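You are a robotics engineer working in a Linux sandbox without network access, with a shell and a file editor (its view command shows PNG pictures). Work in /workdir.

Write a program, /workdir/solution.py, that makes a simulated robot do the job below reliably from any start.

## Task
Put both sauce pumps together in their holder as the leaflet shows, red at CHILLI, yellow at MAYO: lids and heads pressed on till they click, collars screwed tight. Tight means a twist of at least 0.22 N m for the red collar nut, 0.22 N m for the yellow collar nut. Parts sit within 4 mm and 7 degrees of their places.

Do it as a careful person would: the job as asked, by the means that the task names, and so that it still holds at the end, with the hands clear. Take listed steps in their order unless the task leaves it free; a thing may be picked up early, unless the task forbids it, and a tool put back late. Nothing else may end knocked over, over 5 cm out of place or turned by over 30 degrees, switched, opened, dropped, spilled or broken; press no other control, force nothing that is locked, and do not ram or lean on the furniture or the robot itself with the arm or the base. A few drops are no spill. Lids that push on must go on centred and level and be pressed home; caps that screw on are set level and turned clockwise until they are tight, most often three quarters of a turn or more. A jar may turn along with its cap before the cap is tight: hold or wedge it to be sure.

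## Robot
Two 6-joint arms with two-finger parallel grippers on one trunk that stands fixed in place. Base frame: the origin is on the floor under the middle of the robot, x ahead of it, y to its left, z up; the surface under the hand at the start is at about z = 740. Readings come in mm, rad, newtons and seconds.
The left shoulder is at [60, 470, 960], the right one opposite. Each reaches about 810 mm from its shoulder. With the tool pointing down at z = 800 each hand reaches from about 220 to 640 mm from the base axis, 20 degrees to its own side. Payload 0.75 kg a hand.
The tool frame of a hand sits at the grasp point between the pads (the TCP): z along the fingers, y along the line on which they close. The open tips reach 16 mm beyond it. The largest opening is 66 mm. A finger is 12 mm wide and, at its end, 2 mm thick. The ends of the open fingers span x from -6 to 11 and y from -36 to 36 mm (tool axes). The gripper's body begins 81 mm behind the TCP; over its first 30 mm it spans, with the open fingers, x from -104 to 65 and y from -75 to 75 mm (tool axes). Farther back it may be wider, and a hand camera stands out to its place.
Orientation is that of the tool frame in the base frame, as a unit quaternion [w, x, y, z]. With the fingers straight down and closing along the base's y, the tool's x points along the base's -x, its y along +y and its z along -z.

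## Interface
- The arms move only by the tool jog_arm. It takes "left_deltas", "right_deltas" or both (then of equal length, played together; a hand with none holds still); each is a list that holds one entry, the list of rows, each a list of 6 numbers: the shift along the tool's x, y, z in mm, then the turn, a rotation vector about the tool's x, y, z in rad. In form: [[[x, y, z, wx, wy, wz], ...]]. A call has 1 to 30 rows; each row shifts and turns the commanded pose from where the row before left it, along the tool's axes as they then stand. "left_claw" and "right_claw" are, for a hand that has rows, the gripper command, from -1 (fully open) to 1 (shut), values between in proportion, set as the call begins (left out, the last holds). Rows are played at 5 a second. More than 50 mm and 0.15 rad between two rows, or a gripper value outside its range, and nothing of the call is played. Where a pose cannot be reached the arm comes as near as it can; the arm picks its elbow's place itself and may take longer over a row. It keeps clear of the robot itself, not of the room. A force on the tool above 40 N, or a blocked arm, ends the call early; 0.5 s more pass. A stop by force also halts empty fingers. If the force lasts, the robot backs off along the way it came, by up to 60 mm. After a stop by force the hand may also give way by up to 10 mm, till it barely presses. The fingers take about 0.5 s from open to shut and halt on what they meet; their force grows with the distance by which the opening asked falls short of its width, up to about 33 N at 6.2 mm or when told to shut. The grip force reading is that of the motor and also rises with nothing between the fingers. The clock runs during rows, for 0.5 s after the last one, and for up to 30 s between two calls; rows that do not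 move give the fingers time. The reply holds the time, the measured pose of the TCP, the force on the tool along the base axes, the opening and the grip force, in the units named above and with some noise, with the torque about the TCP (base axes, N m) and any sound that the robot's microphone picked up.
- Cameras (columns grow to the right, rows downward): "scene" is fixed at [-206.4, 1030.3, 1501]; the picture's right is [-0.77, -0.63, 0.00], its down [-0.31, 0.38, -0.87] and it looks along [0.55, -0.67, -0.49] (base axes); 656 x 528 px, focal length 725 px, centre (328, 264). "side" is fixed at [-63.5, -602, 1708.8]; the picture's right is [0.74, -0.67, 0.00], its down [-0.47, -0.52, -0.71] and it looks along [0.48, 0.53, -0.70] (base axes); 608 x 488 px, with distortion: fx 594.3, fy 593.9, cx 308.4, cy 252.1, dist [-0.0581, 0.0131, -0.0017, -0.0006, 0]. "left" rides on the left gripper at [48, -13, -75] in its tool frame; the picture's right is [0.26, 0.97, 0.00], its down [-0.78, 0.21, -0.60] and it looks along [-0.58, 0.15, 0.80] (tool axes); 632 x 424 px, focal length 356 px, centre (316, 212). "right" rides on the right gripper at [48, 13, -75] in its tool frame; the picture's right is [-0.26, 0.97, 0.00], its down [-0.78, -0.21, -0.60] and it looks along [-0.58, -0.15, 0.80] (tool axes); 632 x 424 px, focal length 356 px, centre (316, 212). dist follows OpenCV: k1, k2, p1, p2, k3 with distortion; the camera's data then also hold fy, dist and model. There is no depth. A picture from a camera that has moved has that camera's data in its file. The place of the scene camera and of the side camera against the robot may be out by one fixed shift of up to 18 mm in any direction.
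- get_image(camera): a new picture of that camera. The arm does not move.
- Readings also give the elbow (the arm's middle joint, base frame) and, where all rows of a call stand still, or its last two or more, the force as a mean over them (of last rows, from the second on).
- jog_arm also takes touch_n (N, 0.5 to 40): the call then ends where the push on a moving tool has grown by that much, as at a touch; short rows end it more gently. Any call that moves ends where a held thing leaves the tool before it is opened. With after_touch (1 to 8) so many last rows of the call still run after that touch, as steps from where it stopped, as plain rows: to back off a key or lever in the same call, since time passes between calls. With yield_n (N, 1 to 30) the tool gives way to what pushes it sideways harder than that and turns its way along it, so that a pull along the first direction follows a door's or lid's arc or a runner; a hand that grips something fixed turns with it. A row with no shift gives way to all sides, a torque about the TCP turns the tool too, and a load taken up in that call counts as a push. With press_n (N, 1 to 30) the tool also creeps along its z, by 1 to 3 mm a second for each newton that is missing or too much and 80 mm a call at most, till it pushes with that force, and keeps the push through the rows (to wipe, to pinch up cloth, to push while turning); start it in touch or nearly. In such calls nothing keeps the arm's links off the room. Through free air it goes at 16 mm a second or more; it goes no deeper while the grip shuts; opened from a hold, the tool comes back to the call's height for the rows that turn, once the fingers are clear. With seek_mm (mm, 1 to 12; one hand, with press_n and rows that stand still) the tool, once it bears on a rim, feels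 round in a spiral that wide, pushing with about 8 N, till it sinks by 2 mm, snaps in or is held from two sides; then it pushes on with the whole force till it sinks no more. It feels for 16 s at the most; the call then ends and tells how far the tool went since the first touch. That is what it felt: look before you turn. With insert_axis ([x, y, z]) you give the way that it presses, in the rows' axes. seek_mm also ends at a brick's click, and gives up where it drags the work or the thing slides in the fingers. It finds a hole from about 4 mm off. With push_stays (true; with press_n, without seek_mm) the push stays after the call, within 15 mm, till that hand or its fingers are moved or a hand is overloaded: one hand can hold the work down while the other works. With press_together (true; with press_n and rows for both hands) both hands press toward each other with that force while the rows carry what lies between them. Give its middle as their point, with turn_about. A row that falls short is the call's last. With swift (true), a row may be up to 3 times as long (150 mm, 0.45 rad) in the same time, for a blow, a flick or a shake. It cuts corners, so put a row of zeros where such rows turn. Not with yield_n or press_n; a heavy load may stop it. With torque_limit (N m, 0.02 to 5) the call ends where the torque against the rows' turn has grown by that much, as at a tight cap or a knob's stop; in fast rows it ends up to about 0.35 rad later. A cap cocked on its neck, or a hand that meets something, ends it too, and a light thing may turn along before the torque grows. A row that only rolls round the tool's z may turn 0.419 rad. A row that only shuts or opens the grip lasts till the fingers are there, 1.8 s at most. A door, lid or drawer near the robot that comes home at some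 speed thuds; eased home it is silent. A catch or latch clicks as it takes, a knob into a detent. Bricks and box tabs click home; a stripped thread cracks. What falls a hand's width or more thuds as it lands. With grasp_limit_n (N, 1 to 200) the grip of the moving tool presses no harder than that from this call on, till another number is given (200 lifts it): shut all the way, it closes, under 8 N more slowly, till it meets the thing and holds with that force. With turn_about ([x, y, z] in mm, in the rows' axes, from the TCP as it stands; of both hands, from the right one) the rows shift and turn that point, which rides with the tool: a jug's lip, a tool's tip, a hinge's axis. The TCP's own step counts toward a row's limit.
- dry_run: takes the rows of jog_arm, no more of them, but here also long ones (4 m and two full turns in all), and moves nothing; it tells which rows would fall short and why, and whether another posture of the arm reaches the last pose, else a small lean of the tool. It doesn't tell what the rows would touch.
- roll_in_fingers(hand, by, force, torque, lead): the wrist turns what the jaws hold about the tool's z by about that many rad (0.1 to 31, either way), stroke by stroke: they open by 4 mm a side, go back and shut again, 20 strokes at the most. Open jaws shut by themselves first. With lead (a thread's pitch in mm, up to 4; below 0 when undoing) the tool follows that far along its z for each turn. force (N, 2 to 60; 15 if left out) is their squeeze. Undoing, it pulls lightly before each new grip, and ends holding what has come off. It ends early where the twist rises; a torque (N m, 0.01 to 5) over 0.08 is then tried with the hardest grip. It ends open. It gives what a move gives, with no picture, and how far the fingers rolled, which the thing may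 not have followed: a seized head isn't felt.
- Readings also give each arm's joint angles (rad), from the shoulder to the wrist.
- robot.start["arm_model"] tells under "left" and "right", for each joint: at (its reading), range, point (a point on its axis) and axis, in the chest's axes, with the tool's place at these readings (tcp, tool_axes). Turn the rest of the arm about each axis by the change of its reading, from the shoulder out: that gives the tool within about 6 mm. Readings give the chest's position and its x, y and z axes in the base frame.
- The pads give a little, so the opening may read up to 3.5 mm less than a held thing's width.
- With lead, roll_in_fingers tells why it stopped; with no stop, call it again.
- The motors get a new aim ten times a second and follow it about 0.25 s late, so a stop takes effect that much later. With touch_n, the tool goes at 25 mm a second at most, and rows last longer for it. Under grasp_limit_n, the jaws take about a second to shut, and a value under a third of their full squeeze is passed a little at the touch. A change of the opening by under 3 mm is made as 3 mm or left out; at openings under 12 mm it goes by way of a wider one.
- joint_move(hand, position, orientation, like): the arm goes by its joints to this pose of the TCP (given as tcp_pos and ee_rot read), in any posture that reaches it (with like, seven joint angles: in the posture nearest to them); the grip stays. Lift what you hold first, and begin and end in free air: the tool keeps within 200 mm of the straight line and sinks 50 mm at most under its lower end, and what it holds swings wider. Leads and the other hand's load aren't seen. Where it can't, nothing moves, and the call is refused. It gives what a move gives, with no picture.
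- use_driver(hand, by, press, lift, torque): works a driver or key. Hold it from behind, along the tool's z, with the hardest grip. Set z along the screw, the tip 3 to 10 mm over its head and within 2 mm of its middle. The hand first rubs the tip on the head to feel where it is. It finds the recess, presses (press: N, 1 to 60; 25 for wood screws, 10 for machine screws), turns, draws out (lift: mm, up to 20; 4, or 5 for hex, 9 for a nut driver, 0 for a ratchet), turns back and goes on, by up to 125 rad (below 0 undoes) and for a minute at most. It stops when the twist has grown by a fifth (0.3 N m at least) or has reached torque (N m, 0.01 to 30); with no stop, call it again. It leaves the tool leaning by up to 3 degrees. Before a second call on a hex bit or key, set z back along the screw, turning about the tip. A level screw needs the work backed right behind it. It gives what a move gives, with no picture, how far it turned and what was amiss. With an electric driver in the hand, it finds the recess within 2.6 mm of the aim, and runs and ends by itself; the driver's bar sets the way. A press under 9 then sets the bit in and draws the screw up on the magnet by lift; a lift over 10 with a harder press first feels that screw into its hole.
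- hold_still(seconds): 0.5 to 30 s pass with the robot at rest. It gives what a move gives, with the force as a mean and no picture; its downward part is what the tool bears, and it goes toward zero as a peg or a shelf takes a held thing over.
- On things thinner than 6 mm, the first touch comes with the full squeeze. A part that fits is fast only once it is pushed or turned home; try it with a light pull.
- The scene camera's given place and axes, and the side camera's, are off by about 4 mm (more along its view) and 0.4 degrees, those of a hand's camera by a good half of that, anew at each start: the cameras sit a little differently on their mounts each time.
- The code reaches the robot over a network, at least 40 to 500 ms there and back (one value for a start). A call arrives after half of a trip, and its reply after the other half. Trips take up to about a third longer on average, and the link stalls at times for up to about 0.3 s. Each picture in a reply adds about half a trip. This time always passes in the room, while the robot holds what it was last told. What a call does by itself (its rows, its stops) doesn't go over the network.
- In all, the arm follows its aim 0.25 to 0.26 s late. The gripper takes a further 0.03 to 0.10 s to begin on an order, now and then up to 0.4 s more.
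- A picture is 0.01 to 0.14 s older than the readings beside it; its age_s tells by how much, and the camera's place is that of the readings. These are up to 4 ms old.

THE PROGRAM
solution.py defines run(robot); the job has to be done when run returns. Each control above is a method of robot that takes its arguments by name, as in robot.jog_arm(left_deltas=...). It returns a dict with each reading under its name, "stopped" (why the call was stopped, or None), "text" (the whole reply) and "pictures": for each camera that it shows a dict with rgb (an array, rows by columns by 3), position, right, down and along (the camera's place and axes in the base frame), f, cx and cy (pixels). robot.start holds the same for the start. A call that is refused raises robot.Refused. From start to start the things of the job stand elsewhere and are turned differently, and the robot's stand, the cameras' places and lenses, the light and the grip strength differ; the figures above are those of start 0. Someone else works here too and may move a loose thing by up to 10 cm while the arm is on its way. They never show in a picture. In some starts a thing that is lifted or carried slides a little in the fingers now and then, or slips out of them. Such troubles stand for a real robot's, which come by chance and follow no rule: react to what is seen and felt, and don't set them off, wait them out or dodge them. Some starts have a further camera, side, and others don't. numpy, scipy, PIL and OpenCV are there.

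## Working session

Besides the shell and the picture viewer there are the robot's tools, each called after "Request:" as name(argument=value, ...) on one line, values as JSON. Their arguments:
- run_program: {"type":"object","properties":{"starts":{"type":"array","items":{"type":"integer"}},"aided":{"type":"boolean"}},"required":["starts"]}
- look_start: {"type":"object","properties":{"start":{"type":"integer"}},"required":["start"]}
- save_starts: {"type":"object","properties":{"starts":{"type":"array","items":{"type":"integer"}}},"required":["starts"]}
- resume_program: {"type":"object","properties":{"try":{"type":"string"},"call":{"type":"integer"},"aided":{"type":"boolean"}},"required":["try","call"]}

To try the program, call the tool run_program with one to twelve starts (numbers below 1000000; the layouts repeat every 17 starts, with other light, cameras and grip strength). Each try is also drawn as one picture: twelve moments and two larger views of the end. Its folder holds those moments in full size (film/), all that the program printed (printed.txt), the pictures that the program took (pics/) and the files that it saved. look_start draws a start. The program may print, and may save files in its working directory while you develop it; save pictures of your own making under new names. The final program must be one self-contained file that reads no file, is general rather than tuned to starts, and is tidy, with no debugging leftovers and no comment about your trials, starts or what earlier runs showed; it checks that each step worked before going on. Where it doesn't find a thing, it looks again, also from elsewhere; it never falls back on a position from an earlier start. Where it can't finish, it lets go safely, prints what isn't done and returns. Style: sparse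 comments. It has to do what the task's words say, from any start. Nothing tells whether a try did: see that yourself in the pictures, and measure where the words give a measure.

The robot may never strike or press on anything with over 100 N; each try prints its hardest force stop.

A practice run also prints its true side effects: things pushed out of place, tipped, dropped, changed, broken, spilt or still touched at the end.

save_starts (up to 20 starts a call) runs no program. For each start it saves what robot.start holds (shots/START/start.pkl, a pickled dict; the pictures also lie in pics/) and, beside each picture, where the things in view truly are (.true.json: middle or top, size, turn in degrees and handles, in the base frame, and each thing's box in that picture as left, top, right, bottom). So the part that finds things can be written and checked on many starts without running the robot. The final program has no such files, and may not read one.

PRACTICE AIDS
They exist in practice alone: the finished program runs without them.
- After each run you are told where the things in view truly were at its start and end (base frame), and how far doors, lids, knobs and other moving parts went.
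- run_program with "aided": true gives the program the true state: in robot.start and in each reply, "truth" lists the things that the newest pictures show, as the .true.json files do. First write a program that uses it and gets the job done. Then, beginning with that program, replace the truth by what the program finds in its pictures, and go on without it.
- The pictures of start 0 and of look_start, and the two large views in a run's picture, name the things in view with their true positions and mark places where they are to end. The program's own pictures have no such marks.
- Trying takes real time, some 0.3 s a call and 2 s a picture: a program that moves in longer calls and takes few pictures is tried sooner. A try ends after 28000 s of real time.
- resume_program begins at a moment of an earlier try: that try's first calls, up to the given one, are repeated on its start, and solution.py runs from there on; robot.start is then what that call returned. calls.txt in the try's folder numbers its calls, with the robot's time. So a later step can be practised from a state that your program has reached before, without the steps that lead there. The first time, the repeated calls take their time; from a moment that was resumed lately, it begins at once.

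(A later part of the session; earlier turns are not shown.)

```bash
cd /workdir && wc -l src/*.py && cat src/h_job.py
```

```text
  279 src/a_geom.py
  116 src/b_parts.py
   85 src/c_kin.py
  299 src/d_view.py
  224 src/e_arm.py
  202 src/f_find.py
  254 src/g_plan.py
  541 src/h_job.py
 2000 total


# ---------------------------------------------------------------- the job

# Where the left hand takes its first pictures (x, y, yaw, lean, bearing of the lean); the right hand mirrors them.
SURVEY = [(300, 500, -75, 0, 0), (500, 540, -75, 30, 30), (560, 560, -90, 10, 120), (580, 500, -60, 40, -90),
          (420, 20, -120, 20, -30), (280, 100, -15, 0, 0), (440, 100, 45, 0, 0), (540, 260, 75, 20, -60),
          (520, 300, 15, 10, 150), (280, 400, -15, 10, -120), (330, 480, 60, 0, 0)]
HELD = np.array([8, 1, 8, 1.5 * DEG, 8 * DEG, 1.5 * DEG])
PIVOTS = (0, -12, 12, -25, 25, -40, 40, -60, 60)
PITCH, TIGHT, LAST_STROKE = 3.0, 0.32, -30 * DEG


def borne_out(thing, share):
    return share > (0.28 if thing.kind == "ball" else 0.36)


def held_spread(part):
    """A jar hangs by its wall, and a spring looks the same when it is shifted by a coil."""
    along = np.r_[1 - 0.75 * np.abs(part.T[:3, 2]), 1, 1, 1]
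    return HELD * {"jar": [1, 5, 1, 3, 1, 3], "ball": [0.05, 0.3, 0.05, 0.01, 0.01, 0.01], "spring": along}.get(part.kind, 1)


class Job(Scene):
    def __init__(self, robot):
        left, right = Arm(robot, "left"), Arm(robot, "right")
        left.other, right.other = right, left
        super().__init__([left, right])
        self.holder, self.pumps, self.asides = None, [], itertools.cycle((0, 30, -30))

    def travel(self, arm, goal, width=OPEN):
        for stop in self.route(arm, goal, arm.width if arm.held else width):
            arm.move(*arm.sweep(arm.tool, stop), pace=40, width=None if arm.held else width)

    def park(self, arm):
        if separation(arm.tool, self.home(arm)) > 25:
            self.travel(arm, self.home(arm))
            arm.resync()

    def survey(self):
        """Pictures of the whole table, each time from somewhat other places."""
        views, aside = [], next(self.asides)
        for arm in self.arms:
            self.park(arm.other)
            for x, y, yaw, lean, toward in [] if arm.held else SURVEY:
                goal = pose((x, arm.side * (y + aside), 1000 + abs(aside)), hand_turn(arm.side * (yaw + aside) * DEG, lean * DEG, arm.side * toward * DEG))
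                with contextlib.suppress(Trouble):
                    if self.clearance(arm, goal, OPEN) > 15:
                        self.travel(arm, goal)
                        views.append(arm.look())
        return views

    def look_at(self, arm, point, distance, elevation, views=(), ignore=()):
        for goal in self.viewpoints(arm, point, distance, elevation, views, ignore)[:30:10]:
            with contextlib.suppress(Trouble):
                self.travel(arm, goal)
                return [*views, arm.look()]
        return list(views)

    def confirm(self, thing, spread, views):
        """Refits a thing where it is thought to be, if the views bear it out."""
        before = thing.T
        seen = borne_out(thing, match(thing, spread, views, self.things))
        if seen:
            push_out(thing, self.all("tray"))
        else:
            thing.T = before
        return seen

    def locate(self, part):
        """Looks closely at a part; where it is missing, searches for it nearby and then all over the table."""
        views, others = [], [t for t in self.things if t is not part and not (part is self.holder and t in self.fitted())]
        for attempt in range(6):
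            arm, close = min(self.arms, key=lambda a: (a.held is not None, norm(part.middle - a.shoulder))), []
            self.park(arm.other)
            for distance in (300, 170, 170):
                close = self.look_at(arm, part.middle, distance + part.shape.reach, 35 * DEG, close, [part])
            fit({t: STANDING / 3 for t in self.all("tray")}, close, self.things)
            if part.kind in LYING_TILTS:
                rivals = filter(None, [part, Search(close, others, part.kind, part.colour).best()])
                part.T = max(rivals, key=lambda t: match(t, resting_spread(t), close, others)).T
            if self.confirm(part, resting_spread(part), close):
                part.sure = True
                return
            views += close + (self.survey() if attempt in (1, 3) else [])
            if attempt and part.kind == "ball":
                others.append(Thing(part.kind, part.colour, part.T))
            part.T = (Search(views, others, part.kind, part.colour).best() or part).T
        raise Lost(f"the {part} is nowhere to be seen")

    def fitted(self):
        return [part for pump in self.pumps for part in pump.parts.values()]

    @contextlib.contextmanager
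    def following_holder(self, apart=()):
        """Lets the fitted parts go along where the holder is found to stand elsewhere."""
        holder, before = self.holder, self.holder.T
        try:
            yield
        finally:
            if holder.T[:3, 0] @ before[:3, 0] < 0:
                holder.T = holder.T @ pose(R=rot(np.pi * Z))
            for part in set(self.fitted()) - set(apart):
                part.T = holder.T @ inv(before) @ part.T

    def track(self, pump, views, part, spread):
        """Refits a pump, which may have been pushed, together with the part that is on it or over it."""
        spreads = {t: {"holder": STANDING / 3, "plunger": WOBBLY}.get(t.kind, SEATED) for t in pump.in_sight()}
        stack = [*spreads] + [part] * (part.hand is None)
        for plunger in (t for t in spreads if t.kind == "plunger"):
            plunger.T = pose(np.r_[pump.mouth("lid")[:2], plunger.T[2, 3]])
        with self.following_holder(spreads):
            align(stack, 12 * np.eye(2, 6), views, self.things)
            align(stack[1:], 3 * np.eye(2, 6), views, self.things)
            for thing in (t for t in spreads if spreads[t] is not SEATED):
                align([thing], thing.freedoms(spreads[thing], thing.at(0)), views, self.things)
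            found = fit({part: spread, **spreads}, views, self.things, (8, 6, 4, 3, 2, 2), slack=(1.2, 0.2 * DEG))
        shares, points = np.array([found[t] for t in spreads]).T
        if (shares @ points + 10) / (points.sum() + 10) < 0.25:
            self.holder.sure = False
            raise Trouble("the holder is no longer where it was")

    def choose(self, arm, poses, costs, inertia=0.1):
        """The cheapest pose, with a charge for turning the hand."""
        costs = costs + inertia * norm(rotvec(poses[:, :3, :3] @ arm.tool[:3, :3].T))
        if not np.isfinite(costs.min()):
            raise Trouble(f"the {arm.name} hand has no room there")
        return poses[costs.argmin()]

    def reach_round(self, arm, goal, grip):
        above = shifted(goal, 22 * way_out(goal))
        arm.move(above, pace=15, width=grip.opening)
        arm.settle(above, across=1.2, depth=3)
        arm.move(goal, pace=8)
        arm.settle(goal, across=1.2, depth=1.2)

    def shut(self, arm, grip):
        arm.wait(4, width=0)
        if not -2 < arm.width - grip.width < 5:
            self.open_and_rise(arm, grip)
            raise Trouble(f"the {arm.name} hand missed its grip")

    def open_and_rise(self, arm, grip):
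        here = arm.tool
        if arm.held:
            arm.let_go()
        arm.wait(3, width=grip.opening)
        arm.move(shifted(here, 45 * way_out(here)), pace=12)
        arm.claim, arm.drift = [], 0 * Z

    def take(self, arm, part, grip):
        self.park(arm.other)
        goal = self.choose(arm, *self.rate_grips(arm, part, grip, part.T))
        for _ in range(3):
            self.travel(arm, shifted(goal, 55 * way_out(goal)))
            if not self.confirm(part, STANDING if part.kind == "ball" else resting_spread(part), [arm.look()]):
                raise Trouble(f"the {part} is no longer where it was")
            goal = self.choose(arm, *self.rate_grips(arm, part, grip, part.T), inertia=4)
            if separation(shifted(goal, 55 * way_out(goal)), arm.tool) < 35:
                break
        self.reach_round(arm, goal, grip)
        off_centre = nudged(pose(), offset(inv(arm.tool) @ goal, pose()) * [1, 0, 1, 0, 1, 0])
        self.shut(arm, grip)
        part.T, part.hand, part.grip, arm.held = off_centre @ inv(grip.T), arm, grip, part
        arm.move(shifted(goal, 60 * Z), pace=12)

    def inspect(self, arm, point, pump=None, count=2):
        """Measures the held part against the pump below it, with the cameras of both hands."""
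        part, views = arm.held, [arm.look()]
        for _ in range(count):
            views = self.look_at(arm.other, point, 160 + part.shape.reach, 10 * DEG, views, [part, *(pump.in_sight() if pump else ())])
        self.measure(part, views if count else [*views, arm.other.look()], pump, PIVOTS if count and part.kind != "ball" else [0])

    def measure(self, part, views, pump, pivots):
        """The first view is that of the hand that holds the part."""
        arm, first, spread, fits = part.hand, part.T, held_spread(part), []
        drift = arm.drift
        for pivot in pivots:
            part.T = turned(first, rot(pivot * DEG * Y), PADS)
            fits.append((match(part, spread, views, self.things, PADS) - 0.07 * bool(pivot), part.T))
            arm.drift = drift
            reset(views)
            if fits[-1][0] > 0.5:
                break
        share, part.T = max(fits, key=lambda f: f[0])
        if not borne_out(part, share):
            part.T = first
        match(part, spread / 3, views[:1], self.things, PADS)
        in_hand = part.T
        align([part], 4 * np.eye(3, 6), views[1:], self.things)
        arm.drift, part.T = arm.drift + (part.place - arm.tool @ in_hand)[:3, 3], in_hand
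        reset(views)
        if pump:
            self.track(pump, views, part, spread)
        if part.kind != "head":
            part.T = pose(part.T[:3, 3], swing(first[:3, 2], part.T[:3, 2]) @ first[:3, :3])

    def set_down(self, arm, places):
        part = arm.held
        for inertia in (0.1, 4):
            rated = [(*self.rate_grips(arm, part, part.hold, place), place) for place in places]
            poses, costs, *places = min(rated, key=lambda r: r[1].min())
            goal = self.choose(arm, poses, costs, inertia)
            self.park(arm.other)
            self.travel(arm, shifted(goal, 30 * Z))
            if inertia < 1:
                arm.claim = [goal]
                self.inspect(arm, part.middle, count=1)
        point = apply(part.T, part.shape.middle)
        arm.move(shifted(goal, 5 * Z), pace=8)
        arm.settle(shifted(goal, 5 * Z), point, across=2, tries=3)
        arm.descend(shifted(goal, -1.5 * Z), point, give=2)
        self.open_and_rise(arm, part.grip)
        part.T, part.sure = places[0], places[0][2, 2] > 0.9999 and part.kind != "ball"

    def put_aside(self, arm):
        """Sets the held part down on a free spot, as nearly at rest as the hand can turn it."""
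        for share in (1, 0.7, 0.4, 0):
            places = self.spare_places(arm.held, share)
            if any(np.isfinite(self.rate_grips(arm, arm.held, arm.held.hold, place)[1].min()) for place in places):
                break
        self.set_down(arm, places)

    def fitting(self, arm, pump, inertia=None):
        """Where the hand is to let go of its part; the nearest such pose if no inertia is given."""
        poses, costs = self.rate_fitting(arm, arm.held, arm.held.hold, pump)
        return self.choose(arm, poses, costs, inertia) if inertia else self.choose(arm, poses, 0)

    def hover(self, arm, pump):
        part, guide = arm.held, ENTRIES[arm.held.kind][0][0]
        goal = self.fitting(arm, pump, inertia=0.1)
        for _ in range(3):
            self.park(arm.other)
            self.travel(arm, shifted(goal, pump.mouth(guide) + HOVER * Z - (goal @ part.T)[:3, 3]))
            arm.claim = [goal]
            self.inspect(arm, (2 * pump.mouth(guide) + part.middle) / 3, pump)
            goal = self.fitting(arm, pump, inertia=4)
            if norm(offset(goal, arm.tool)[3:]) < 7 * DEG:
                return
        raise Trouble(f"the {part} does not keep still in the fingers")

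    def feed(self, arm, pump, guide, lead, play):
        """Tries the part on an opening, lifting it between tries, till it sinks in."""
        for attempt in range(20):
            if attempt % 4 == 3:
                self.inspect(arm, pump.mouth(guide), pump)
            goal, point = self.fitting(arm, pump), apply(arm.held.T, lead * Z)
            gate = shifted(goal, pump.mouth(guide) - apply(goal, point) + 0.45 * np.sqrt(attempt) * heading(2.4 * attempt))
            gate[2, 3] = max(gate[2, 3], goal[2, 3])
            depth, above = gate[2, 3] - goal[2, 3], arm.raised(gate, point, 7)
            arm.move(above, pace=8)
            arm.settle(above, point, across=play, depth=2.5)
            left = arm.dip(point, apply(gate, point)[2] - min(depth, 4))
            if left < 3 and arm.descend(shifted(gate, -min(depth, 12) * Z), point) < 3:
                return
            arm.move(arm.raised(gate, point, 13), pace=8)
        raise Trouble(f"the {arm.held} does not go past the {guide}")

    def press(self, arm, part, force):
        start = arm.tool
        for _ in arm.bear_down(force):
            if arm.clicked:
                break
        part.fast |= arm.clicked
        arm.move(shifted(start, max((arm.tool - start)[2, 3], -6) * Z), pace=6)

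    def insert(self, arm, pump):
        part, arm.clicked, arm.other.clicked = arm.held, False, False
        self.hover(arm, pump)
        for entry in ENTRIES[part.kind]:
            self.feed(arm, pump, *entry)
        for attempt in range(5):
            arm.descend(self.fitting(arm, pump), part.T[:3, 3])
            if part.kind not in HIDDEN:
                self.inspect(arm, pump.mouth(ENTRIES[part.kind][-1][0]), pump, count=attempt // 2)
            goal = self.fitting(arm, pump)
            height = -arm.miss(goal, part.T[:3, 3])[2]
            if height < 3 or arm.clicked:
                break
            arm.move(shifted(goal, (height + 3) * Z))
            arm.settle(shifted(goal, (height + 3) * Z), part.T[:3, 3], across=1.2, depth=2.5, tries=3)
        else:
            raise Trouble(f"the {part} sticks on its way down")
        if part.kind in ("lid", "head"):
            self.press(arm, part, 21)
        self.open_and_rise(arm, part.grip)

    def check_bore(self, arm, part, pump):
        """Whether a ball or a spring is seen down in the barrel; a hand's shadow may hide it."""
        views = []
        for distance, arm in itertools.product((130, 170, 110), (arm, arm.other)):
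            self.park(arm.other)
            views = self.look_at(arm, pump.mouth("barrel"), distance, 85 * DEG, views, pump.in_sight())
            self.track(pump, views[-1:], part, SEATED / 100)
            if views and gleams(part.kind, pump.parts["barrel"], views[-1]):
                return True
        return False

    def check_seat(self, arm, part, pump):
        """Whether the part is seen on the pump."""
        if part.kind in DROPPED_IN:
            part.T = pump.seat(part.kind)
        if part.kind in HIDDEN:
            return self.check_bore(arm, part, pump)
        views = [arm.look()]
        for _ in range(3):
            views = self.look_at(arm.other, part.at(part.shape.high[2] - 10), 160 + part.shape.reach, 10 * DEG, views, [part, *pump.in_sight()])
            self.confirm(part, JUST_SET, views)
            self.track(pump, views, part, JUST_SET)
            if self.confirm(part, JUST_SET, views) and part.tilt < (12 if part.kind == "head" else 6) * DEG:
                return True
        return False

    def touch(self, plan):
        arm, above = plan.arm, shifted(plan.T, 8 * Z)
        self.park(arm.other)
        self.park(arm)
        self.travel(arm, shifted(plan.T, 36 * Z), plan.width)
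        arm.settle(shifted(plan.T, 36 * Z), across=1.5, depth=3, tries=3)
        arm.move(above, pace=10)
        arm.settle(above, across=1.2, depth=3)
        arm.descend(shifted(plan.T, -8 * Z), 16 * Z, give=3)

    def press_home(self, part):
        """Presses a lid with the open fingertips beside its neck, or a head with the shut ones, a little to its high side."""
        spot, width, force = part.at(12), 60, 27
        if part.kind == "head":
            spot, width, force = np.r_[part.at(-20)[:2], part.at(part.shape.high[2])[2]], 0, 21
        plan = cheapest([t for arm in self.arms for t in self.plan_touches(arm, spot, 0, width, range(0, 50, 8))])
        plan.arm.clicked = False
        self.touch(plan)
        self.press(plan.arm, part, force)
        plan.arm.move(shifted(plan.T, 45 * Z), pace=12)
        return plan.arm

    def begin(self, stroke, part):
        """Brings the open fingers round a seated part; returns the poses of the stroke, relative to where it is gripped."""
        arm, start = stroke.arm, shifted(stroke.T, -part.at(14))
        self.travel(arm, shifted(stroke.T, 50 * Z))
        if not self.confirm(part, np.minimum(JUST_SET, STANDING) / [1, 1, 3, 3, 3, 30], [arm.look()]):
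            raise Trouble(f"the {part} is no longer where it was")
        self.reach_round(arm, shifted(start, part.at(14)), stroke.grip)
        return turns_about(0 * Z, yaws(np.linspace(0, stroke.angle / DEG, int(abs(stroke.angle) / (3 * DEG)) + 2))) @ start

    def rewind(self, arm, path):
        arm.wait(3, width=OPEN)
        arm.move(*path[::-1], pace=30)
        arm.settle(path[0], across=1.5, tries=3)

    def screw(self, nut, pump, turns):
        stroke = cheapest([self.plan_stroke(arm, nut, -2 * np.pi * turns) for arm in self.arms])
        arm, sink = stroke.arm, PITCH * stroke.angle / (2 * np.pi) * Z
        self.park(arm.other)
        path = self.begin(stroke, nut)
        for count in range(int(np.ceil(2 * np.pi * turns / -stroke.angle))):
            if count:
                self.rewind(arm, shifted(path, nut.at(14)))
            self.shut(arm, stroke.grip)
            nut.fast = True
            down = shifted(path, nut.at(14) + np.linspace(0 * Z, sink, len(path)))
            arm.move(*down, pace=25, push=-3 * Z)
            arm.follow(down[-1:])
            nut.T = shifted(nut.T, max(sink[2], (pump.seat("nut") - nut.T)[2, 3]) * Z)
        self.open_and_rise(arm, stroke.grip)
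        return arm

    def tighten(self, nut, pump):
        """One hand holds the lid down, so that the jar cannot turn along; the other turns till it feels the twist."""
        brace = self.plan_brace(nut, pump.parts["lid"], LAST_STROKE)
        arm, outward = brace.arm.other, unit((brace.T[:3, 3] - nut.at(0)) * [1, 1, 0])
        self.touch(brace)
        list(brace.arm.bear_down(21, 0.12 * np.cross(Z, outward) - 0.1 * outward))
        stroke = cheapest([self.plan_stroke(arm, nut, LAST_STROKE, self.limbs(brace.arm))])
        path = shifted(self.begin(stroke, nut), nut.at(14))
        friction = list(arm.twists(path))
        for _ in range(6):
            self.rewind(arm, path)
            self.shut(arm, stroke.grip)
            felt = np.zeros(2)
            for reading, idle in zip(arm.twists(path, -5 * Z), friction):
                felt = np.r_[felt, reading - idle]
                if felt[-3:].mean() > TIGHT + 0.05 or (felt > 0.18).sum() > 6:
                    break
            twist = np.convolve(felt, np.ones(3) / 3).max()
            if twist > TIGHT or (felt > 0.18).sum() > 3:
                break
        self.open_and_rise(arm, stroke.grip)
        self.park(arm)
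        brace.arm.move(shifted(brace.T, 45 * Z), pace=8)
        return brace.arm, twist > TIGHT

    def aim_spout(self, head, angle):
        stroke = cheapest([self.plan_stroke(arm, head, angle) for arm in self.arms])
        self.park(stroke.arm.other)
        path = self.begin(stroke, head)
        self.shut(stroke.arm, stroke.grip)
        stroke.arm.move(*shifted(path, head.at(14)), pace=25)
        head.T = turned(head.T, rot(stroke.angle * Z), head.at(14))
        self.open_and_rise(stroke.arm, stroke.grip)
        return stroke.arm

    def fasten(self, arm, part, pump):
        """Brings a part home that has been set in place; returns False if it is not there after all."""
        tight, pressed = False, 0
        for _ in range(8):
            if not self.check_seat(arm, part, pump) and not part.fast:
                return False
            height, askew = offset(part.T, pump.seat(part.kind))[[2, 5]]
            if part.kind == "nut" and height > 1.5:
                arm, tight = self.screw(part, pump, min(height / PITCH, 3) + 0.2), False
            elif part.kind == "nut" and not tight:
                arm, tight = self.tighten(part, pump)
            elif part.kind in ("lid", "head") and not part.fast and (pressed < 2 or height > 1.2):
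                arm, pressed = self.press_home(part), pressed + 1
            elif part.kind == "head" and abs(askew) > 2.5 * DEG:
                arm = self.aim_spout(part, -askew)
            elif part.kind == "head" and part.tilt > 2.5 * (1 + 0.4 * pressed) * DEG:
                arm, pressed = self.press_home(part), pressed + 1
            else:
                return part.fast or height < 3.5
        raise Trouble(f"the {part} does not go home")

    def back_off(self):
        """Frees each hand from what it touches, the upper one first."""
        for arm in sorted(self.arms, key=lambda a: -a.tool[2, 3]):
            arm.claim, arm.drift = [], 0 * Z
            with contextlib.suppress(Trouble):
                if not arm.held and 2 < arm.width < OPEN - 2:
                    arm.wait(3, width=arm.width + 12)
                for _ in range(5):
                    goal = shifted(arm.tool, 35 * (Z if arm.held else way_out(arm.tool)))
                    if self.clearance(arm, arm.tool, arm.width) < 12 and np.isfinite(arm.strain(goal)):
                        arm.move(goal, pace=10)

    def guess_landing(self, part, pump):
        """A lost part is sought below where it was, else on the pump; for the latter, returns an arm to look with."""
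        seat = shifted(pump.seat(part.kind), UNFASTENED.get(part.kind, 0) * Z)
        fall = part.foot - floor_height(part.middle[None], self.things)[0]
        if fall > 15 and norm((part.T - seat)[:2, 3]) > 6:
            part.T = shifted(part.T, -fall * Z)
            return None
        part.T = pose(seat[:3, 3], swing(part.axis, Z) @ part.T[:3, :3])
        return min(self.arms, key=lambda arm: norm(arm.tool[:3, 3] - part.middle))

    def bring(self, part, pump):
        """Sets the part in its place, taking a new grip on the way where that is needed; returns the arm that did it."""
        for set_downs in range(4):
            if part.hand is None:
                if not part.sure:
                    self.locate(part)
                part.sure = False
                arm, grip, place = self.plan_transfer(part, pump, set_downs)
                self.take(arm, part, grip)
                if place is not None:
                    self.set_down(arm, [place])
                    continue
            arm = part.hand
            self.insert(arm, pump)
            return arm
        raise Trouble(f"no grip brings the {part} to its place")

    def install(self, part, pump):
        failures_in_hand = 0
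        for _ in range(6):
            try:
                if not self.holder.sure:
                    with self.following_holder():
                        self.locate(self.holder)
                if failures_in_hand in (2, 4) and part.kind != "ball":
                    self.put_aside(part.hand)
                part.setter = part.setter or self.bring(part, pump)
                if self.fasten(part.setter, part, pump):
                    pump.parts[part.kind] = part
                    return
                part.setter = None
                raise Trouble(f"the {part} does not sit in its place")
            except Trouble as trouble:
                print(f"{trouble}; trying again")
                failures_in_hand = failures_in_hand + 1 if part.hand else 0
                self.back_off()
                if isinstance(trouble, Lost) and not part.setter:
                    part.setter = self.guess_landing(part, pump)
        raise Trouble(f"the {part} could not be fitted")

    def take_stock(self):
        """Finds all things afresh, but for what has been built so far."""
        views, built = [], [t for t in self.things if t.setter or t.hand]
        for arm in self.arms:
            arm.resync()
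        for _ in range(3):
            views = views[-len(SURVEY) * 2:] + self.survey()
            self.things = recognise(self.arms, views, built and [self.holder, *built])
            if len(self.things) == sum(map(len, STOCK)):
                break
        if not self.all("holder"):
            raise Trouble("the holder is nowhere to be seen")
        if not built:
            self.holder = self.all("holder")[0]
            self.pumps = [Pump(colour, self.holder) for colour in WELLS]

    def pick(self, kind, pump):
        """The part for this pump; of two alike, the one on its side."""
        colour, side = pump.colour if kind in COLOURED else "grey", pump.mouth("holder")[1] - self.holder.T[1, 3]
        for _ in range(3):
            parts = [t for t in self.all(kind) if t.colour == colour and t not in self.fitted()]
            if parts:
                return max(parts, key=lambda t: (bool(t.setter or t.hand), side * t.middle[1]))
            self.things += filter(None, [Search(self.survey(), self.things, kind, colour).best()])
        raise Trouble(f"no {kind} for the {pump.colour} pump is to be seen")

    def assemble(self):
        for kind, pump in itertools.product(SEATS, self.pumps):
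            if kind not in pump.parts:
                self.install(self.pick(kind, pump), pump)

    def clear_hands(self):
        self.back_off()
        for arm in self.arms * 2:
            with contextlib.suppress(Trouble):
                if arm.held:
                    self.put_aside(arm)
                self.park(arm)

    def report(self):
        for colour, pump in itertools.zip_longest(WELLS, self.pumps):
            missing = [kind for kind in SEATS if not pump or kind not in pump.parts]
            print(f"Not done on the {colour} pump: {', '.join(missing)}." if missing else f"The {colour} pump is assembled.")


def run(robot):
    job = Job(robot)
    for _ in range(4):
        try:
            job.take_stock()
            job.assemble()
            break
        except Trouble as trouble:
            print(f"Stuck: {trouble}.")
        finally:
            job.clear_hands()
    job.report()
```

```bash
cd /workdir && cat src/e_arm.py
```

```text
# ---------------------------------------------------------------- moving an arm

class Trouble(Exception):
    """A step did not work out."""


class Lost(Trouble):
    """A part has gone from the fingers, or from sight."""


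def blend(a, b, share):
    return nudged(a, share * offset(b, a))


class Arm(Kinematics):
    """The joints are soft and stick, so each is aimed past its goal by a lead that depends on its load and direction."""

    SAG = np.array([0, 2.4, 1.35, 3, 2.25, 0]) * DEG / 1000
    PLAY = np.array([0.27, 0.1, 0.5, 0.2, 0.15, 0.3]) * DEG
    STIFFNESS = np.array([205, 205, 220, 35, 35, 35]) * 1000.0
    ROW_STEP = np.repeat([0.1, 0.001], 3)

    def __init__(self, robot, name):
        start = robot.start
        model = start["arm_model"][name]
        super().__init__(np.round(start["chest position"]) + model["point"][1])
        self.robot, self.name, self.other, self.held = robot, name, None, None
        self.side = np.sign(self.shoulder[1])
        self.signs = np.where([1, 0, 0, 1, 0, 1], np.sign(model["axis"][0][2]), 1)
        self.cast = np.zeros(2)
        self.trim, self.way, self.stuck = np.zeros((3, 6))
        self.read(start)
        self.aim, self.claim, self.clicked = self.forward(self.q), [], False
        self.mount = inv(self.aim) @ camera_pose(start["pictures"][name])

    def read(self, reply):
        q = np.delete(reply[self.name + "_joint angles"], 2) * self.signs
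        J = self.jacobian(q)[:3]
        miss = reply[self.name + "_tcp_pos"] - self.forward(q)[:3, 3]
        self.q = q + J.T @ np.linalg.solve(J @ J.T + 300 ** 2 * np.eye(3), miss)
        self.width = reply[self.name + "_gripper_width"]
        self.force, self.torque = np.array(reply[self.name + "_force"]), np.array(reply[self.name + "_torque"])

    def call(self, control, **arguments):
        try:
            reply = getattr(self.robot, control)(**arguments)
        except self.robot.Refused as refusal:
            raise Trouble(refusal) from refusal
        for arm in (self, self.other):
            if arm.name + "_tcp_pos" in reply:
                arm.read(reply)
        self.clicked |= bool(re.search("heard:.*(snap|click)", reply["text"]))
        return reply

    def look(self):
        self.wait()
        return View(self.robot.get_image(camera=self.name)["pictures"][self.name], self)

    def joints_for(self, T):
        q = self.inverse(shifted(T, -self.drift))
        return q - self.joint_errors(q)

    def lead(self, q, way=0, push=0 * Z):
        levers = self.jacobian(q)[:3]
        play = self.PLAY + [0, 0.54, 0, 0, 0, 0] * np.abs(self.SAG * levers[2])
        return self.SAG * levers[2] + push @ levers / self.STIFFNESS + way * play

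    def resync(self):
        """Sets the aim anew where the arm stands; rows are counted from the aim."""
        q = self.q + self.lead(self.q)
        self.aim, self.trim, self.way, aim = self.forward(self.q), np.zeros(6), np.zeros(6), self.forward(q)
        self.call("joint_move", hand=self.name, position=aim[:3, 3].tolist(), like=np.insert(q * self.signs, 2, 0).tolist(),
                  orientation=np.roll(Rotation.from_matrix(aim[:3, :3]).as_quat(), 1).tolist())
        self.aim = aim

    def play(self, aims, width=None, **options):
        """Sends the joints to these aims in turn."""
        rows = []
        for aim in map(self.forward, np.clip(aims, JOINT_LOW - 1.5 * DEG, JOINT_HIGH + 2.5 * DEG)):
            start, step = self.aim, offset(aim, self.aim)
            count = int(max(norm(step[:3]) / 49, norm(step[3:]) / 0.145)) + 1
            for k in range(count):
                row = offset(inv(self.aim) @ blend(start, aim, (k + 1) / count), pose())
                row = np.rint(row / self.ROW_STEP) * self.ROW_STEP
                rows.append(row.tolist())
                self.aim = self.aim @ nudged(pose(), row)
        if width is not None:
            options[self.name + "_claw"] = float(np.clip(1 - 2 * width / OPEN, -1, 1))
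        for k in range(0, len(rows), 30):
            deltas = {self.name + "_deltas": [rows[k:k + 30]]}
            if len(rows) > 8 and "every row is in reach" not in self.robot.dry_run(**deltas)["text"]:
                self.halt(Trouble(f"the {self.name} arm cannot go that way"))
            reply = self.call("jog_arm", **deltas, **options)
            if self.held and self.width < 0.6 * self.held.grip.width:
                self.halt(Lost(f"the {self.let_go()} slipped out of the fingers"))
            if reply["stopped"] or "out of reach" in reply["text"]:
                self.halt(Trouble(reply["stopped"] or f"the {self.name} arm fell short"))

    def halt(self, trouble):
        self.resync()
        raise trouble

    def wait(self, rows=1, **options):
        self.play([self.inverse(self.aim)] * rows, **options)

    def follow(self, path, push=0 * Z, **options):
        aims, last = [], self.q
        for q in map(self.joints_for, path):
            self.way = np.where(np.abs(q - last) > 0.08 * DEG, np.sign(q - last), self.way)
            self.trim *= np.exp(-norm(q - last) / 0.3)
            aims.append(q + self.trim + self.lead(q, self.way, push))
            last = q
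        self.play(aims, **options)

    def move(self, *goals, pace=30, **options):
        """Goes in straight lines through the goals, easing in and out."""
        stops = [self.tool, *goals]
        marks = np.cumsum([0] + [separation(a, b) + 1e-3 for a, b in itertools.pairwise(stops)])
        count = int(marks[-1] / pace) + 2
        speed = np.minimum(np.minimum(np.arange(count) + 1, count - np.arange(count)), 3)
        at = np.interp(np.cumsum(speed) / speed.sum() * marks[-1], marks, np.arange(len(stops)))[:-1]
        self.follow([blend(stops[int(s)], stops[int(s) + 1], s % 1) for s in at] + stops[-1:], **options)

    def sweep(self, start, goal):
        """The poses on the way when all joints turn evenly."""
        a, b = self.inverse(start), self.inverse(goal)
        return np.array([self.forward(q) for q in np.linspace(a, b, int(np.abs(b - a) @ [25, 25, 15, 10, 10, 6]) + 2)])

    def miss(self, goal, point):
        return np.r_[apply(goal, point) - apply(self.tool, point), offset(goal, self.tool)[3:]]

    def motion(self, point):
        """How a point of the tool moves and turns with each joint."""
        J = self.jacobian(self.q)
        J[:3] += np.cross(J[3:].T, self.tool[:3, :3] @ point).T
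        return J

    def correct(self, goal, point, depth_weight):
        """One small step toward the goal, by the joints that need not turn back for it."""
        weights = np.r_[1, 1, depth_weight, [0.8 / DEG] * 3]
        J, wanted = self.motion(point) * weights[:, None], self.miss(goal, point) * weights
        play, choices = self.lead(self.q, 1) - self.lead(self.q), []
        leeway = 1.3 * play + 0.3 * DEG
        for used in grid(*[(0, 1)] * 6):
            A = J * used
            dq = np.linalg.solve(A.T @ A + (0.3 / DEG) ** 2 * np.eye(6), A.T @ wanted)
            turning, spent = used * (dq * self.way <= 0), self.stuck * np.sign(dq) * self.trim > 0.95 * leeway
            choices.append((norm(A @ (dq * ~spent) - wanted) ** 2 + 0.02 * used.sum() + turning @ (0.25 * play * norm(J.T)) ** 2, dq, used))
        _, dq, used = min(choices, key=lambda c: c[0])
        way, before = np.where(used, np.sign(dq), self.way), self.q
        aim = self.inverse(self.aim) + 0.8 * dq + 0.6 * (way - self.way) * play
        aim += used * (way == self.way) * self.stuck * way * 0.3 * play
        expected = self.q + dq + self.lead(self.q, way)
        aim = np.where(used, np.clip(aim, expected - leeway, expected + leeway), aim)
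        self.play([aim])
        self.way, self.stuck = way, used * ((self.q - before) * way < 0.25 * np.abs(dq))
        self.trim = np.clip(aim - self.q - self.lead(self.q, way), -leeway, leeway)

    def settle(self, goal, point=16 * Z, across=0.9, depth=1.5, tries=5):
        self.stuck = np.zeros(6)
        for _ in range(tries):
            miss = self.miss(goal, point)
            if norm(miss[:2]) < across and abs(miss[2]) < depth and norm(miss[3:]) < (0.7 + across) * DEG:
                break
            if norm(miss[:3]) > 15:
                raise Trouble(f"the {self.name} arm does not get to its goal")
            self.correct(goal, point, across / depth)

    def raised(self, T, point, height):
        """The pose in which the shoulder alone has lifted a point of the tool by this much."""
        out = heading(self.inverse(T)[0])
        return turned(T, rot(np.cross(out, Z) * height / ((apply(T, point) - self.shoulder) @ out)), self.shoulder)

    def dip(self, point, level, give=6):
        """Lowers a point by the shoulder alone, so that the other joints stay as they are; returns the height that is left."""
        shoulder, lag = np.eye(6)[1], 0
        aim = self.inverse(self.aim) + shoulder * (self.lead(self.q, 1) - self.lead(self.q, self.way))
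        lever = (apply(self.tool, point) - self.shoulder) @ heading(self.q[0])
        height = asked = apply(self.tool, point)[2] - level
        self.way = np.where(shoulder, 1, self.way)
        while height > 1 and lag < give - 0.5:
            step = min(height, give - lag) if lag > 0 else height
            aims = np.linspace(aim, aim + shoulder * step / lever, int(step / 3) + 2)
            self.play(aims[1:])
            aim, asked, height = aims[-1], asked - step, apply(self.tool, point)[2] - level
            lag = height - asked
        return height

    def descend(self, goal, point, give=6):
        """Lowers the tool till it is at the goal or lags behind its aim by give; returns the height that is left."""
        height = -self.miss(goal, point)[2]
        lag = 0
        while height > 0.8 and lag < give:
            level = max(height - 12, min(height - lag - 2, 0))
            self.follow([shifted(goal, h * Z) for h in np.linspace(height - lag, level, int((height - lag - level) / 3) + 2)[1:]])
            height = -self.miss(goal, point)[2]
            lag = max(height - level, 0)
        return height

    def bear_down(self, force, slant=0):
        """Pushes down harder and harder, pausing after each step."""
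        start = self.tool
        for push in [*range(6, force, 3)] + [force] * 3:
            if self.force[2] < 32:
                self.follow([shifted(start, (self.tool - start)[2, 3] * Z)], push * (slant - Z))
                yield push

    def twists(self, path, push=0 * Z):
        """The torque about the vertical between the pads, at each pose of a path."""
        for goal in path:
            self.follow([goal] * 3, push)
            yield (self.torque + np.cross(self.force, self.tool[:3, :3] @ PADS) / 1000)[2]

    def let_go(self):
        part, self.held = self.held, None
        part.T, part.hand = part.place, None
        return part


def hand_turn(yaw=0.0, lean=0.0, toward=0.0):
    """Fingers down, turned by yaw, then leant so that they point toward a bearing."""
    return rot(lean * heading(toward - np.pi / 2)) @ rot(yaw * Z) @ np.diag([-1.0, 1, -1])
```

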